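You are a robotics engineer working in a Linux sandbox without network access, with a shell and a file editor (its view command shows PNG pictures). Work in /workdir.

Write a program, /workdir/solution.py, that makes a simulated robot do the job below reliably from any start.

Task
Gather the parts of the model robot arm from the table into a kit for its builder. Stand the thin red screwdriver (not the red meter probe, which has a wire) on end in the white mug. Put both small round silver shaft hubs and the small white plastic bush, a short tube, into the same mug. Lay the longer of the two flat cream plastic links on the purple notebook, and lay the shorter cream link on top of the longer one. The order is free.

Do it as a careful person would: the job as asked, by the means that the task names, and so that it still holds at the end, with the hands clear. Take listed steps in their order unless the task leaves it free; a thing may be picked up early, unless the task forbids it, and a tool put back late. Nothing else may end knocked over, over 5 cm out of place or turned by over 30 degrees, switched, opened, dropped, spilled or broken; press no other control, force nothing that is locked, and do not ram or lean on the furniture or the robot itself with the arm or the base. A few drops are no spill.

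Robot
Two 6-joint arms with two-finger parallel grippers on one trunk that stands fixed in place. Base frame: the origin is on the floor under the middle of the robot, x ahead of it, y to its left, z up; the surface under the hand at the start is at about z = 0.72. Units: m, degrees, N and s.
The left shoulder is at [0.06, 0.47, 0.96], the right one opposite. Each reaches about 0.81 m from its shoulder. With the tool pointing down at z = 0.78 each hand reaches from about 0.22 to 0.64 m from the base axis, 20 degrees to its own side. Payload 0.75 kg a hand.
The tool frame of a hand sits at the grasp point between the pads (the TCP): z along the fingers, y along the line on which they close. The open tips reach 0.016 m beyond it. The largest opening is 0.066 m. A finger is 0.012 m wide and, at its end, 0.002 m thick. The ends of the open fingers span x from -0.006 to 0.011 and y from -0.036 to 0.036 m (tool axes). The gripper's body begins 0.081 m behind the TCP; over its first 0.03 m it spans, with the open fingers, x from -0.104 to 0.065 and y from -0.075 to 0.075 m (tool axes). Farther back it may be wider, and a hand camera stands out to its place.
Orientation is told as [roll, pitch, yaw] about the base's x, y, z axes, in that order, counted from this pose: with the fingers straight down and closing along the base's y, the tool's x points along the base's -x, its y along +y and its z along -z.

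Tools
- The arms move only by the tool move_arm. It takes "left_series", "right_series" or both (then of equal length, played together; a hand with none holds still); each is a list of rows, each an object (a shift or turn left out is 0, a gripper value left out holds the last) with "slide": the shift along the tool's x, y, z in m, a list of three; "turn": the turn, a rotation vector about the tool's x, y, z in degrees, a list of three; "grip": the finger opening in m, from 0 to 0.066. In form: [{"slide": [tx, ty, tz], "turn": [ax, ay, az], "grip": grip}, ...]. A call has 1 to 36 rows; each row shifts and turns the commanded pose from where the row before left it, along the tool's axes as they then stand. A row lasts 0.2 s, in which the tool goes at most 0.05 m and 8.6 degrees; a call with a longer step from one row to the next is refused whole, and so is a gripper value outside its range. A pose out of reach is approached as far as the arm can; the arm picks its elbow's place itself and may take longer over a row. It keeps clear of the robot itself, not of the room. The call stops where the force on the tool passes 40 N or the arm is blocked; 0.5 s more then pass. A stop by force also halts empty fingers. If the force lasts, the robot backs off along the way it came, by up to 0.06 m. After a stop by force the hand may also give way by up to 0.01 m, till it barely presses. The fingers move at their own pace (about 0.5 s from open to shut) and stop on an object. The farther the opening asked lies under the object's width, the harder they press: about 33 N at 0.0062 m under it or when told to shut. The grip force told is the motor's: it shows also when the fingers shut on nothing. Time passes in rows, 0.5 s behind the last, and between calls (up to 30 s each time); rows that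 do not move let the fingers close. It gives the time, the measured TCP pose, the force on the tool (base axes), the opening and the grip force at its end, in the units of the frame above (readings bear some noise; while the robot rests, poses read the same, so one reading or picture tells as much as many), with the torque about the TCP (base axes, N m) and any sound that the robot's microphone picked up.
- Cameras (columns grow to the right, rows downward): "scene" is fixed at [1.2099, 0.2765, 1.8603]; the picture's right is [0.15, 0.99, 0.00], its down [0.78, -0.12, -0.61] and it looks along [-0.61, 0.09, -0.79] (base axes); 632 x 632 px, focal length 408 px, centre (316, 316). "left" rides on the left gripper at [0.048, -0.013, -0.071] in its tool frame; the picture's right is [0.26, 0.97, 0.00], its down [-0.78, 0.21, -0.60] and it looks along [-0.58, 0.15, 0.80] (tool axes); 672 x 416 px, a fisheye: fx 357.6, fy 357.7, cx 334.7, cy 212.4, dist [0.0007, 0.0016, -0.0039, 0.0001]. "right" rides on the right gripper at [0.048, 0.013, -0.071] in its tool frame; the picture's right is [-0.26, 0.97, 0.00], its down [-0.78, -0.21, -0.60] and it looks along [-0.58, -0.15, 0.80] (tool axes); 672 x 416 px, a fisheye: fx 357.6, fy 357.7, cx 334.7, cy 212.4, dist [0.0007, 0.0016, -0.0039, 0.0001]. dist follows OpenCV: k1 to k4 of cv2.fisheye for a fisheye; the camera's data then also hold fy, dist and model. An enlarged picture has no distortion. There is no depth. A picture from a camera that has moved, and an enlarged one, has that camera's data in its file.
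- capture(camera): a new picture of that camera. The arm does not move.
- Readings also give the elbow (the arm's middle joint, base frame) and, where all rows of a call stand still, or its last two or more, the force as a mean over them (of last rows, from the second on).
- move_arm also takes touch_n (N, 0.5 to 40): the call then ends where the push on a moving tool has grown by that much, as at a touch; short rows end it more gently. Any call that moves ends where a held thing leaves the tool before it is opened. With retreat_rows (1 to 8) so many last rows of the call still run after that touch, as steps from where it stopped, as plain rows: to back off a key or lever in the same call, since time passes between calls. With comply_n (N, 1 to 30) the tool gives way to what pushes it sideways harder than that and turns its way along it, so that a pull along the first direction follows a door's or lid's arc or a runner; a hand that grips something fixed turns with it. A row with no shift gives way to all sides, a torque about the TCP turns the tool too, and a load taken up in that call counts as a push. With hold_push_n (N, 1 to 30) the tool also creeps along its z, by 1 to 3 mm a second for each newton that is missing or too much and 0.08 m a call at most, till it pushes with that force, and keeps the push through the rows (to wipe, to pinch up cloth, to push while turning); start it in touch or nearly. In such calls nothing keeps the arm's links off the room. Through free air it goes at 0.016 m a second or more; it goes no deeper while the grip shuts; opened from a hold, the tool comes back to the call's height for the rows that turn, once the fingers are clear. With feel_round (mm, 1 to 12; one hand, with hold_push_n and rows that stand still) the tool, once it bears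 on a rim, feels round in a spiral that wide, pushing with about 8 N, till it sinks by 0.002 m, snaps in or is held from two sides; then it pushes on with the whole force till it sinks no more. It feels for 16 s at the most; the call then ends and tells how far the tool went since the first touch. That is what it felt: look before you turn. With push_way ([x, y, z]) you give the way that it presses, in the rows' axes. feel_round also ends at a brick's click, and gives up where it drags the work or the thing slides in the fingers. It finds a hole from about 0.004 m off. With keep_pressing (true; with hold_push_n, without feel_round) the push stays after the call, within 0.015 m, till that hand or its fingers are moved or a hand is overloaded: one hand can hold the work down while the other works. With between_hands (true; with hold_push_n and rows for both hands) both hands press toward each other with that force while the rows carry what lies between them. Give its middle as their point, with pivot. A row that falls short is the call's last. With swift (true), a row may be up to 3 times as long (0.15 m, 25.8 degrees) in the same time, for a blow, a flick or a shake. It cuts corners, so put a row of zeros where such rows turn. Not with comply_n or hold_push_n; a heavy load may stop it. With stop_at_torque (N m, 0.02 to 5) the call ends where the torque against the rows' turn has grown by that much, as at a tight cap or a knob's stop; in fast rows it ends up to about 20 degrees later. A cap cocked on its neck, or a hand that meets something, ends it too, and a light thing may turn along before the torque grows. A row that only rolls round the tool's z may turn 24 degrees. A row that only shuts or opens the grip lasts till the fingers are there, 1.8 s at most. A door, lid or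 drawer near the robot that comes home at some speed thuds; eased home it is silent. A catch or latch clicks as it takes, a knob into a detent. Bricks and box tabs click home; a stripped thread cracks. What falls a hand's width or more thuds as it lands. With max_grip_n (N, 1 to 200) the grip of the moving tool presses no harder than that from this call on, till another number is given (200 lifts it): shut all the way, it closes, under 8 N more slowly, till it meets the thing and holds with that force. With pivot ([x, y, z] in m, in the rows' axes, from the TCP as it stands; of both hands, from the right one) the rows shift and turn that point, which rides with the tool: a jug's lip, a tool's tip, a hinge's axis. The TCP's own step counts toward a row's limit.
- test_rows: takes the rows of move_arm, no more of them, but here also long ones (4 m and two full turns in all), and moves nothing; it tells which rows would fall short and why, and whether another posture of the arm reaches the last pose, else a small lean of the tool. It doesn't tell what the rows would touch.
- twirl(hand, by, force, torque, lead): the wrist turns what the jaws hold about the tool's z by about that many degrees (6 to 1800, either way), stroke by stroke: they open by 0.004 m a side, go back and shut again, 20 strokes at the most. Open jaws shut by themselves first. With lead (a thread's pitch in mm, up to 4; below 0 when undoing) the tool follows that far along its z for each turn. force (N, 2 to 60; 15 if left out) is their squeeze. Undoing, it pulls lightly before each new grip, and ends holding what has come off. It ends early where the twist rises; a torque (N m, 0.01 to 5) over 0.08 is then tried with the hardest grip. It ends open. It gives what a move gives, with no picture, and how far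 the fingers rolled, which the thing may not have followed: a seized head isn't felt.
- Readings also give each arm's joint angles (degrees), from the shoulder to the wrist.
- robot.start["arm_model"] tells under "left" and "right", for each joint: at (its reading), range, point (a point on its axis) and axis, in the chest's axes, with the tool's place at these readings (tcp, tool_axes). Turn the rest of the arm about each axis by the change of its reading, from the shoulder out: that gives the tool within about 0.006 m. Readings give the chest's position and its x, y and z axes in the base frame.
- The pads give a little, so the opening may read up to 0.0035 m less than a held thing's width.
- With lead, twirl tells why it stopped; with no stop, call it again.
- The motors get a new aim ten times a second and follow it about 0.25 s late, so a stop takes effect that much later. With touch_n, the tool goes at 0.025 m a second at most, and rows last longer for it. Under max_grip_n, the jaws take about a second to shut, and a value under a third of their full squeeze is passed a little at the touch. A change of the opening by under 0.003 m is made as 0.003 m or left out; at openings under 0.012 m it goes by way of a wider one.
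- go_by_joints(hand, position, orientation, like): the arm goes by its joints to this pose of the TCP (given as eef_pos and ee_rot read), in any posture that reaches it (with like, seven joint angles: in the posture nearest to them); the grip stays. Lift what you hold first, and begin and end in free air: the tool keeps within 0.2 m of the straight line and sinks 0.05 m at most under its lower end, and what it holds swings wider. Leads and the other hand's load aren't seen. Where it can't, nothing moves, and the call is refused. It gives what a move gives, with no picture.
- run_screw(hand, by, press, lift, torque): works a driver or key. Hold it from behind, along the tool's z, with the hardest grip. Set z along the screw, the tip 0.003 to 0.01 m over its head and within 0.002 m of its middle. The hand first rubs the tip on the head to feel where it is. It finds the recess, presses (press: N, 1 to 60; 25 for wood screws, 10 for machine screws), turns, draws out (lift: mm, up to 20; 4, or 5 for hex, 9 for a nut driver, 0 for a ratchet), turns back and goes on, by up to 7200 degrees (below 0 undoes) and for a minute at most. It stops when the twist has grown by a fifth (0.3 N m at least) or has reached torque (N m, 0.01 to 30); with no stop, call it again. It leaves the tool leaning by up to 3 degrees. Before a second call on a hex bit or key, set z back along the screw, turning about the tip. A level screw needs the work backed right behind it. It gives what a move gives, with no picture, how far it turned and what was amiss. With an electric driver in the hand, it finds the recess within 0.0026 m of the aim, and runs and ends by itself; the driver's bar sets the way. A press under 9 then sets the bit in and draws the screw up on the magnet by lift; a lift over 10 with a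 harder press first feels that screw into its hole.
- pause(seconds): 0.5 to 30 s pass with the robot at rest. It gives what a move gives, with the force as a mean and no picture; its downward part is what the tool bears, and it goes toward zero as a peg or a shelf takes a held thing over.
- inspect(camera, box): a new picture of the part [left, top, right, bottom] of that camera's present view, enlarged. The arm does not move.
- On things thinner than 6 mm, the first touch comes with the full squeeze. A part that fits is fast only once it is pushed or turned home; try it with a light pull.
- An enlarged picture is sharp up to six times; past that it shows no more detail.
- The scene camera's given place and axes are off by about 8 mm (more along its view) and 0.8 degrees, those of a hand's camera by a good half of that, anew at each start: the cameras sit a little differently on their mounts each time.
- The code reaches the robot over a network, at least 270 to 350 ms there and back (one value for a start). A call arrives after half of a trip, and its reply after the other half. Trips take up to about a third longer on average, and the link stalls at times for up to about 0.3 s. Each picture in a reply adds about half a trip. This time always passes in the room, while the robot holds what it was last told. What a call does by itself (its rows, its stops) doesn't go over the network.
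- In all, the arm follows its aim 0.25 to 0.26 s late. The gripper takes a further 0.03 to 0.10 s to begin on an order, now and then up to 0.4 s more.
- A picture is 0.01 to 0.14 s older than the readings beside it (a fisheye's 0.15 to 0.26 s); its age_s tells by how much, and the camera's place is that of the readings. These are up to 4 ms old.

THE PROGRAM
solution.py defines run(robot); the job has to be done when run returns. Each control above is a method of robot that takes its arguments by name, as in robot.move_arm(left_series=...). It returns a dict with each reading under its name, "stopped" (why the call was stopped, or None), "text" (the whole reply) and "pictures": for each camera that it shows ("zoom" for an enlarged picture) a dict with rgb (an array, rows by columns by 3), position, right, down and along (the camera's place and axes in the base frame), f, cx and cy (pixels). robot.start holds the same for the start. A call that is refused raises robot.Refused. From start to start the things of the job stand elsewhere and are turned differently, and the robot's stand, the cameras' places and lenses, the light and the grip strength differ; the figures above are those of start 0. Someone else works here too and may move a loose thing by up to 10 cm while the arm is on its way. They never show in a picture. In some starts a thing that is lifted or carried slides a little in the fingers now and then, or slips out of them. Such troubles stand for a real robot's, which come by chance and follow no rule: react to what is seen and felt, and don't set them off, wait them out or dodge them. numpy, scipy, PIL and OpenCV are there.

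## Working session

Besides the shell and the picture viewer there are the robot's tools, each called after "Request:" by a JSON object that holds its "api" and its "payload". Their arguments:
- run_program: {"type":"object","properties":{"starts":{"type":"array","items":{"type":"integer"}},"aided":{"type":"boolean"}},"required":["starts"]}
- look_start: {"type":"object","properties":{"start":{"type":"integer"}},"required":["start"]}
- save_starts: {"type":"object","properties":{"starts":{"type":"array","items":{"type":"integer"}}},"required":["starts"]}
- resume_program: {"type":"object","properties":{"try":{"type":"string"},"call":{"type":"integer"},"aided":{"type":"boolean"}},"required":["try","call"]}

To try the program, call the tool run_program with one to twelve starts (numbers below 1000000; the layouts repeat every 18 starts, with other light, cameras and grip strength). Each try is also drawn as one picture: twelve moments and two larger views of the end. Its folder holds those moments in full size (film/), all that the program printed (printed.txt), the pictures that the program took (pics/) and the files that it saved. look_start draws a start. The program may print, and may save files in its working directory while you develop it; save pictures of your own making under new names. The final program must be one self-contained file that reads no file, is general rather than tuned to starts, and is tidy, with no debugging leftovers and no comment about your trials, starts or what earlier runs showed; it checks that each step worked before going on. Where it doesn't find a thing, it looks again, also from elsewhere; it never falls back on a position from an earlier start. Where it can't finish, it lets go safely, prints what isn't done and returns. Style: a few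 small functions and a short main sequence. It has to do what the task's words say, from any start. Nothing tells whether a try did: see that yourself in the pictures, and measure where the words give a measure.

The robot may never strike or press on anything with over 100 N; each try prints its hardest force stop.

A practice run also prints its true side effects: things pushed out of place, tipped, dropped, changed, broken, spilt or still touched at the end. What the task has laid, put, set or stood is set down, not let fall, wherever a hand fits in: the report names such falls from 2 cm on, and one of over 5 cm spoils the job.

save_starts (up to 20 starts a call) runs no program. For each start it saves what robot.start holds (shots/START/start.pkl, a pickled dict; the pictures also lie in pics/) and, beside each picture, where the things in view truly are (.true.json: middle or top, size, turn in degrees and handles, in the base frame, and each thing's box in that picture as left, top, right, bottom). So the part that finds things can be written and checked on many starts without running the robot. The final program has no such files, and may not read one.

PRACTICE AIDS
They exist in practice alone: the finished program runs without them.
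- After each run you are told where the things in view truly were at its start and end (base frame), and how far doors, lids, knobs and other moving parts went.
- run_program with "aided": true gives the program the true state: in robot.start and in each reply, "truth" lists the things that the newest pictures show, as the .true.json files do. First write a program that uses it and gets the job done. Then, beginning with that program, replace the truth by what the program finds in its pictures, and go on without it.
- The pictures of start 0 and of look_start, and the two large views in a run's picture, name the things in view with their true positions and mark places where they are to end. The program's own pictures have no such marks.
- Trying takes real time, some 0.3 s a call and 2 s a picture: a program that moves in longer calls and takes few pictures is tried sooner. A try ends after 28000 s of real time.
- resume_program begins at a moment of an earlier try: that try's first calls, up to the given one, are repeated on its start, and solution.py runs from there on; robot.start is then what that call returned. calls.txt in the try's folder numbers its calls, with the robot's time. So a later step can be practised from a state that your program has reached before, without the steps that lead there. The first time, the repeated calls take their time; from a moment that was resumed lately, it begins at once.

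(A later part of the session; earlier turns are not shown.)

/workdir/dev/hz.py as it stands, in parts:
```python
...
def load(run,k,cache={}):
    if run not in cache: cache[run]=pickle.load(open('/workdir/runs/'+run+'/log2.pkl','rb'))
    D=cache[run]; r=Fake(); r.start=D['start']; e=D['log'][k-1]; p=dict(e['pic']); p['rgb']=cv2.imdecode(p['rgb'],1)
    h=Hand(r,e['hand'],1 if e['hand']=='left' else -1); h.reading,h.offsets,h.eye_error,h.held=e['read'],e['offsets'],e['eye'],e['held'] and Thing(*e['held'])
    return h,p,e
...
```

View /workdir/dev/m1.png

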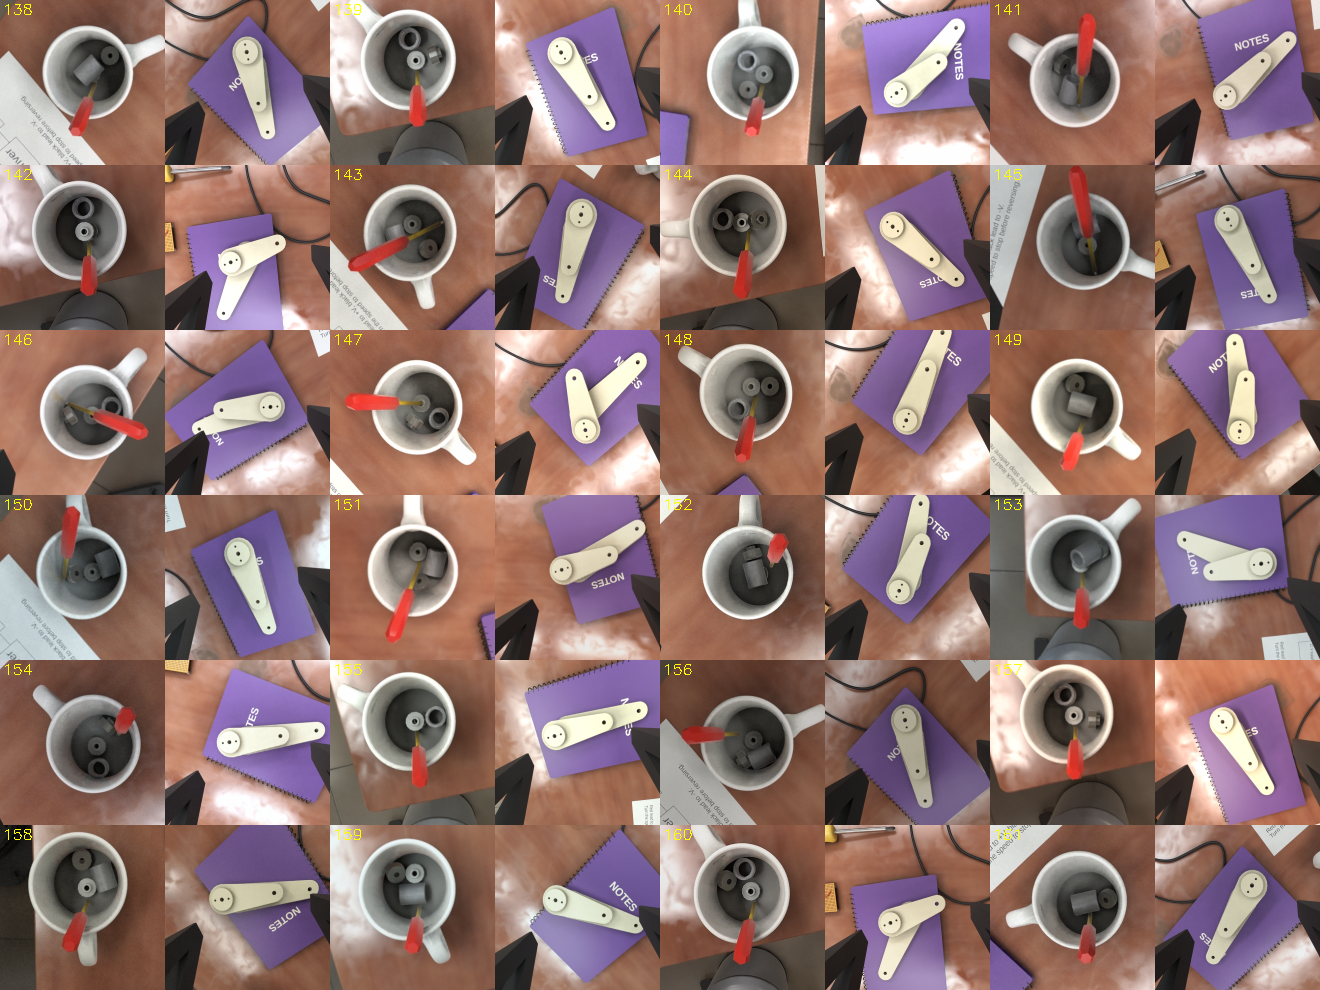

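View /workdir/dev/m2.png

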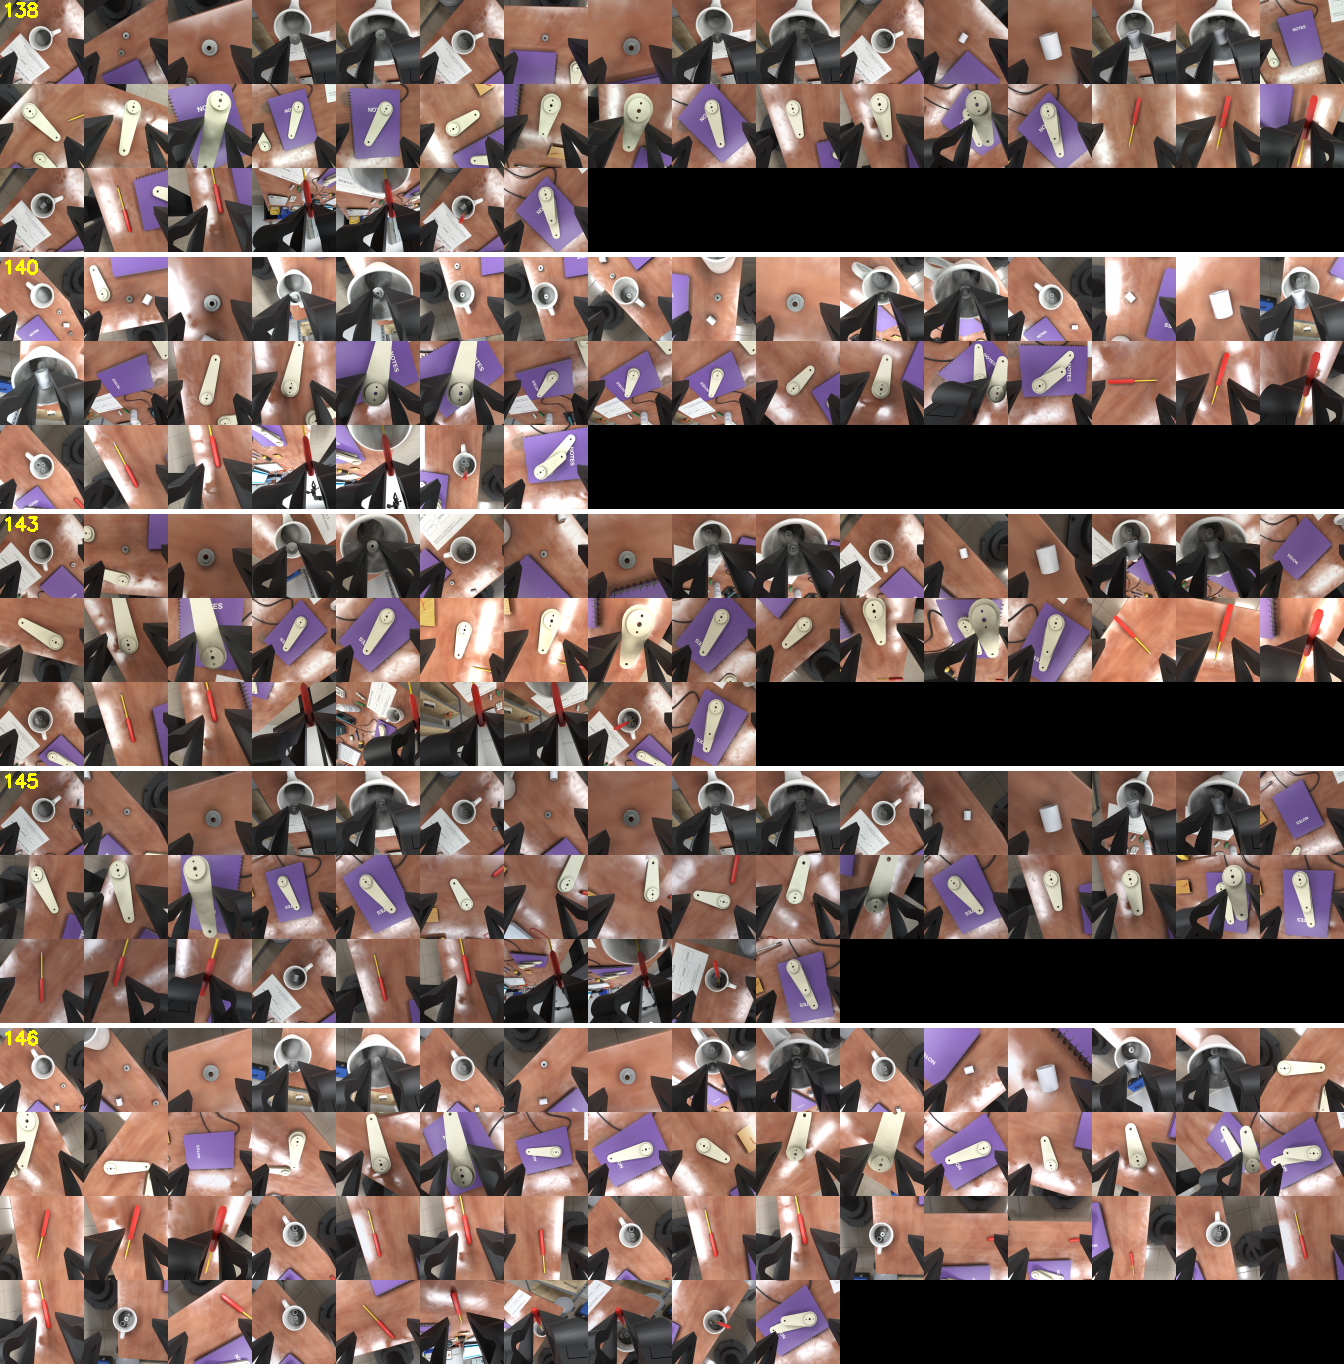

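View /workdir/dev/m3.png

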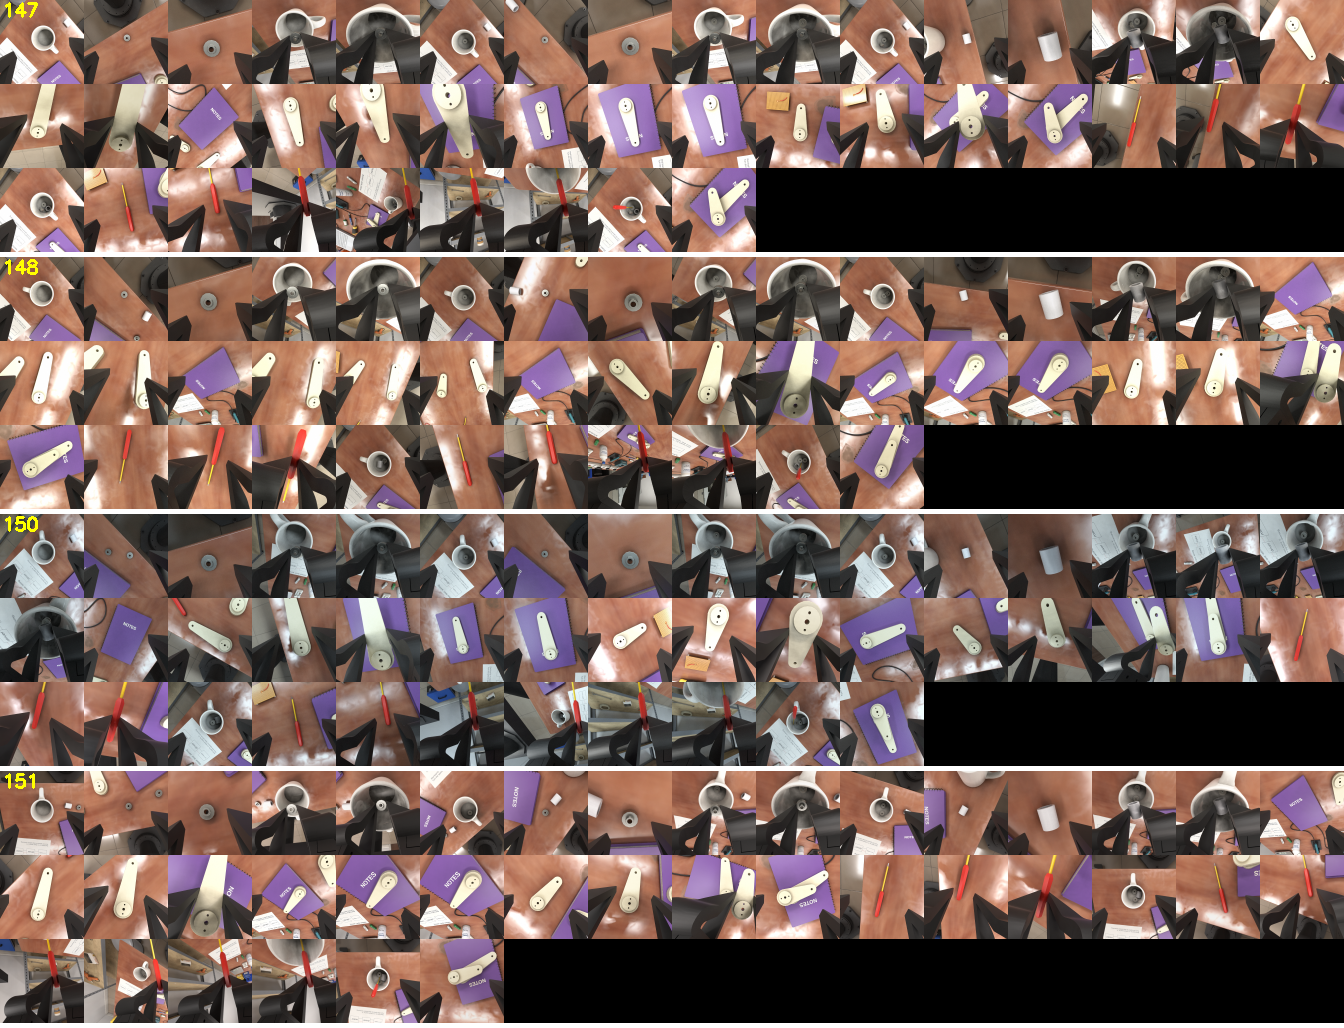

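View /workdir/dev/m4.png

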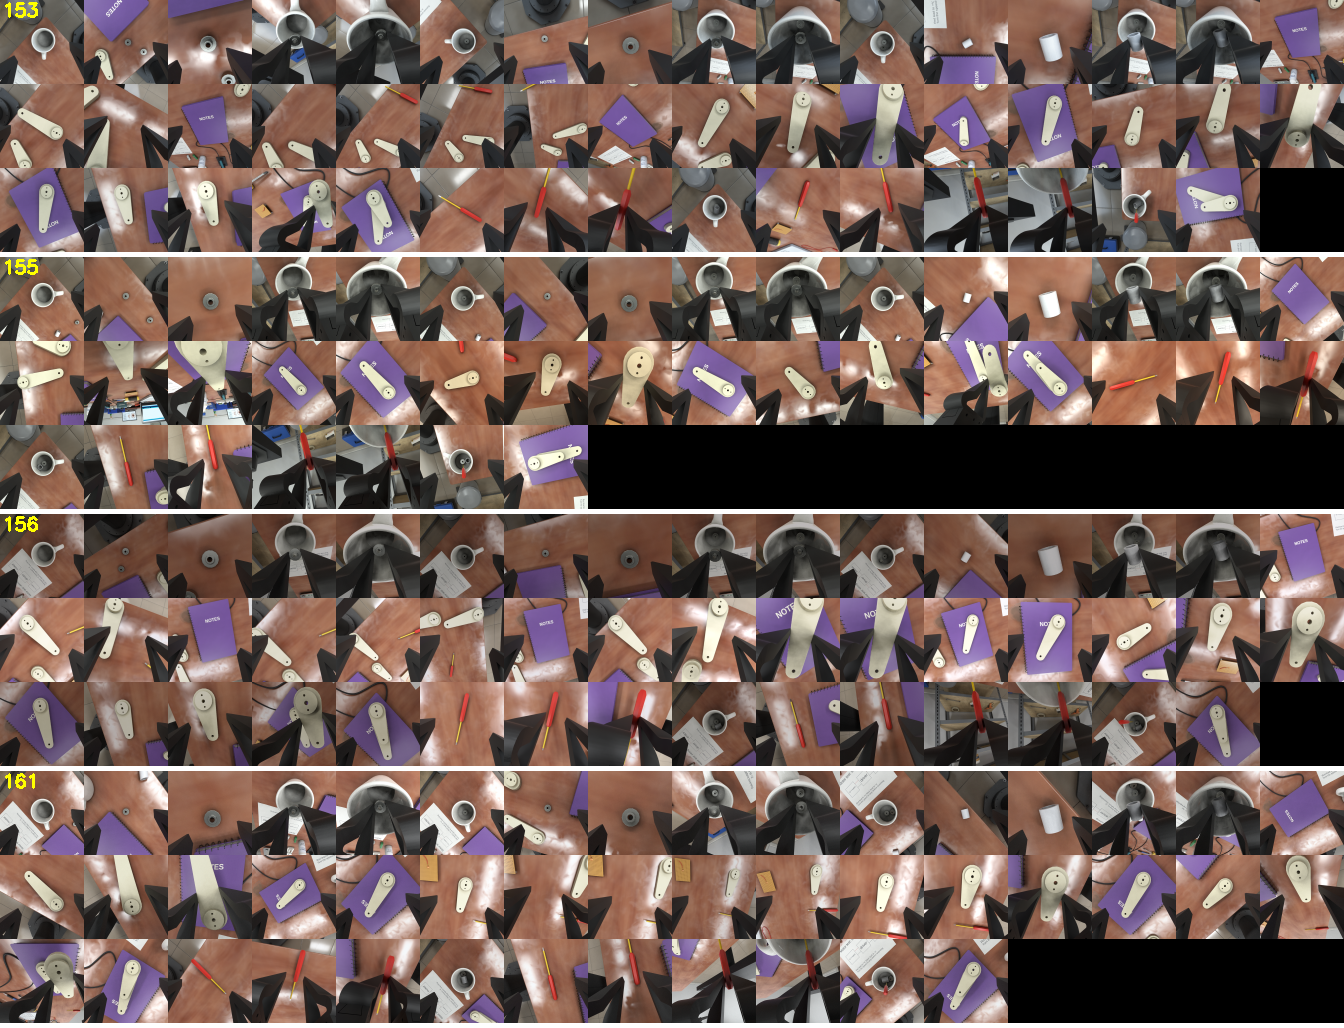

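```bash
cd /workdir && python - <<'EOF'
import glob,cv2,json,numpy as np
fs=sorted(glob.glob('runs/028_start146/pics/*zoom.png'))[47:]
ims=[]
for f in fs:
    j=json.load(open(f[:-3]+'json')); p=np.array(j['position']); a=np.array(j['along']); hit=p+a*(.726-p[2])/a[2]
    print(f.split('/')[-1][:3],np.round(hit[:2],2).tolist(),end='; ')
    im=cv2.resize(cv2.imread(f),(165,165),interpolation=cv2.INTER_AREA); cv2.putText(im,f.split('/')[-1][:3],(2,14),0,.5,(0,255,255),1); ims.append(im)
while len(ims)%8: ims.append(ims[0]*0)
cv2.imwrite('dev/m1.png',np.vstack([np.hstack(ims[i:i+8]) for i in range(0,len(ims),8)]))
L=[l.split() for l in open('runs/028_start146/calls.txt') if l[0].isdigit()]
print(); print(' '.join((l[0]+'I' if l[3]=='inspect' else '%.1f'%(float(l[1])-float(k[1]))) for k,l in zip(L[195:],L[196:])))
EOF
```

```text
237 [0.48, -0.26]; 239 [0.38, -0.03]; 244 [0.36, -0.03]; 253 [0.38, 0.04]; 258 [0.47, -0.26]; 260 [0.38, -0.03]; 264 [0.37, -0.03]; 274 [0.34, -0.43]; 276 [0.46, -0.1]; 278 [0.49, -0.11]; 280 [0.4, -0.0]; 282 [0.42, -0.22]; 284 [0.38, -0.01]; 289 [0.38, -0.01]; 298 [0.35, -0.43]; 300 [0.46, -0.12]; 302 [0.46, -0.25]; 304 [0.36, 0.04]; 309 [0.5, 0.05]; 316 [0.47, -0.31]; 323 [0.44, -0.32]; 329 [0.34, -0.24]; 331 [0.52, -0.09]; 
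2.0 1.7 2.3 1.7 3.9 3.1 203I 5.7 205I 2.1 2.9 1.7 209I 2.1 1.6 1.6 1.3 1.3 4.7 3.7 2.4 218I 5.2 3.1 1.7 222I 5.8 224I 2.1 2.9 1.7 228I 2.1 1.7 1.4 1.6 2.1 1.3 3.7 1.6 237I 4.4 239I 2.4 241I 4.2 243I 3.9 245I 6.7 247I 2.1 2.5 1.7 251I 2.1 1.7 1.4 1.6 2.3 1.3 3.7 1.7 260I 3.9 262I 5.2 264I 5.0 266I 2.3 5.4 1.7 270I 2.3 1.7 1.6 1.4 4.7 1.7 277I 3.1 1.4 1.5 1.4 1.6 1.7 284I 2.8 1.7 2.3 1.5 289I 3.8 291I 6.3
```

View /workdir/dev/m1.png

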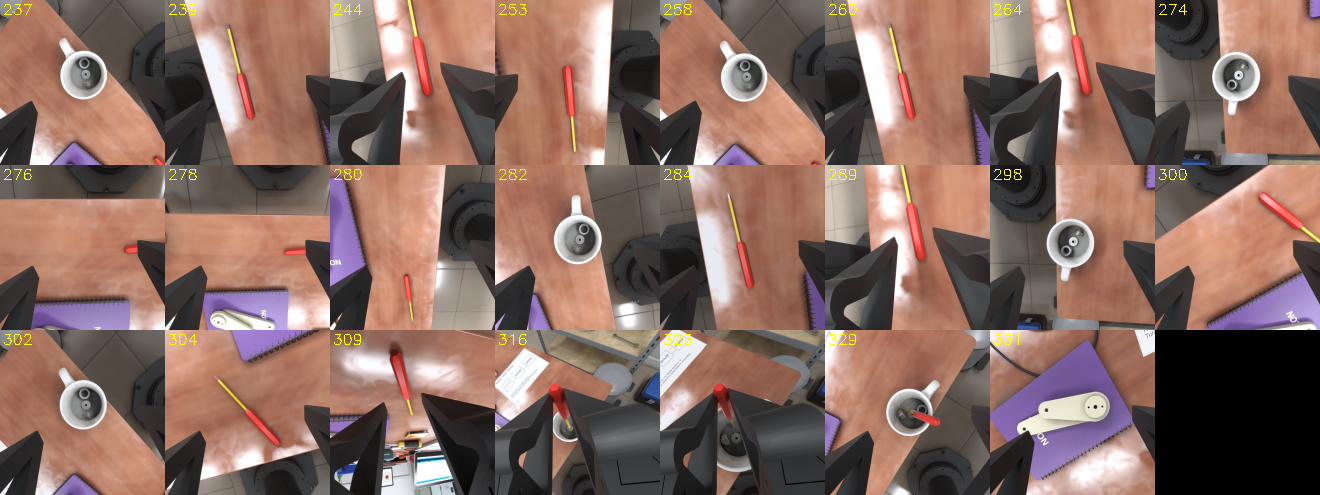

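```bash
cd /workdir && wc -l solution.py && python -m py_compile solution.py && echo compiled && for d in runs/028_* runs/029_* runs/030_*; do f=$(find $d -name solution.py | head -1); [ -n "$f" ] && (cmp -s $f solution.py && echo "same as $f" || echo "differs from $f"); done; grep -nE "open\(|pickle|imwrite|np\.save|np\.load|truth|debug|DEBUG" solution.py; ls runs | tail -8; tail -60 solution.py
```

```text
1185 solution.py
compiled
same as runs/028_start138/solution.py
same as runs/028_start139/solution.py
same as runs/028_start140/solution.py
same as runs/028_start141/solution.py
same as runs/028_start142/solution.py
same as runs/028_start143/solution.py
same as runs/028_start144/solution.py
same as runs/028_start145/solution.py
same as runs/028_start146/solution.py
same as runs/028_start147/solution.py
same as runs/028_start148/solution.py
same as runs/028_start149/solution.py
differs from runs/029_start129/solution.py
differs from runs/029_start132/solution.py
differs from runs/029_start134/solution.py
differs from runs/029_start136/solution.py
differs from runs/029_start141/solution.py
differs from runs/029_start145/solution.py
same as runs/030_start150/solution.py
same as runs/030_start151/solution.py
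same as runs/030_start152/solution.py
same as runs/030_start153/solution.py
same as runs/030_start154/solution.py
same as runs/030_start155/solution.py
same as runs/030_start156/solution.py
same as runs/030_start157/solution.py
same as runs/030_start158/solution.py
same as runs/030_start159/solution.py
same as runs/030_start160/solution.py
same as runs/030_start161/solution.py
030_start154
030_start155
030_start156
030_start157
030_start158
030_start159
030_start160
030_start161
        laid, base = self.find('short link'), self.known('long link')
        if laid.at[2] < TABLE + 0.021:
            return False
        link = self.look_again(self.busy, laid)
        sag = 12 if abs(wrap(link.yaw - base.yaw)) < 12 else 7
        return apart(link.at, laid.at) < 0.025 and link.at[2] > TABLE + 0.021 and -7 < link.pitch < sag

    def screwdriver_stands(self):
        """Whether the red handle is seen in the mouth of the mug."""
        hand = self.busy
        self.tall = [self.known('mug')._replace(at=self.known('mug').at + 0.06 * UP)]
        picture = self.take_picture(hand, self.known('mug').at + 0.095 * UP, 0.29)
        if not picture:
            return False
        mug = (self.study(hand, picture, ['mug']) or [self.known('mug')])[0]
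        grid, tones, seen = hand.view(picture).plan(mug.at + 0.095 * UP, 0.045, 0.001)
        red = (seen & has_colour(tones, 'red') & (apart(grid, mug.at) < 0.042)).sum()
        return red > 40


def put_in_mug(bench, name):
    """A small part that has slipped over the mug, and then lies nowhere on the table, is in it."""
    try:
        return any(bench.bring(name) and (name in SMALL or bench.screwdriver_stands()) for _ in range(TRIES))
    except NotFound as missing:
        if str(missing) != name or name not in bench.fell_at_mug:
            raise
        bench.fell_at_mug.remove(name)
        return True


def stack_links(bench):
    """A link that has slipped into its place is laid again by hand, unless that keeps failing."""
    for attempt in range(2 * TRIES):
        if attempt == TRIES:
            bench.slipped.clear()
        if 'long link' in bench.slipped or not bench.long_link_lies():
            if bench.bring('long link'):
                bench.look_again(bench.busy, bench.known('notebook'))
                bench.look_again(bench.busy, bench.known('long link'))
        elif 'short link' not in bench.slipped and bench.short_link_lies():
            return True
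        else:
            bench.bring('short link')
    return False


def run(robot):
    bench = Bench(robot)
    bench.survey()
    done = {}
    for step in ('first hub', 'second hub', 'bush', 'links', 'screwdriver', 'links'):
        try:
            done[step] = stack_links(bench) if step == 'links' else put_in_mug(bench, step.split()[-1])
        except NotFound as missing:
            print(f'No {missing} is seen.')
            done[step] = False
    bench.park(bench.busy)
    undone = [step for step in done if not done[step]]
    print('Not done: ' + ', '.join(undone) if undone else 'The kit is complete.')
```

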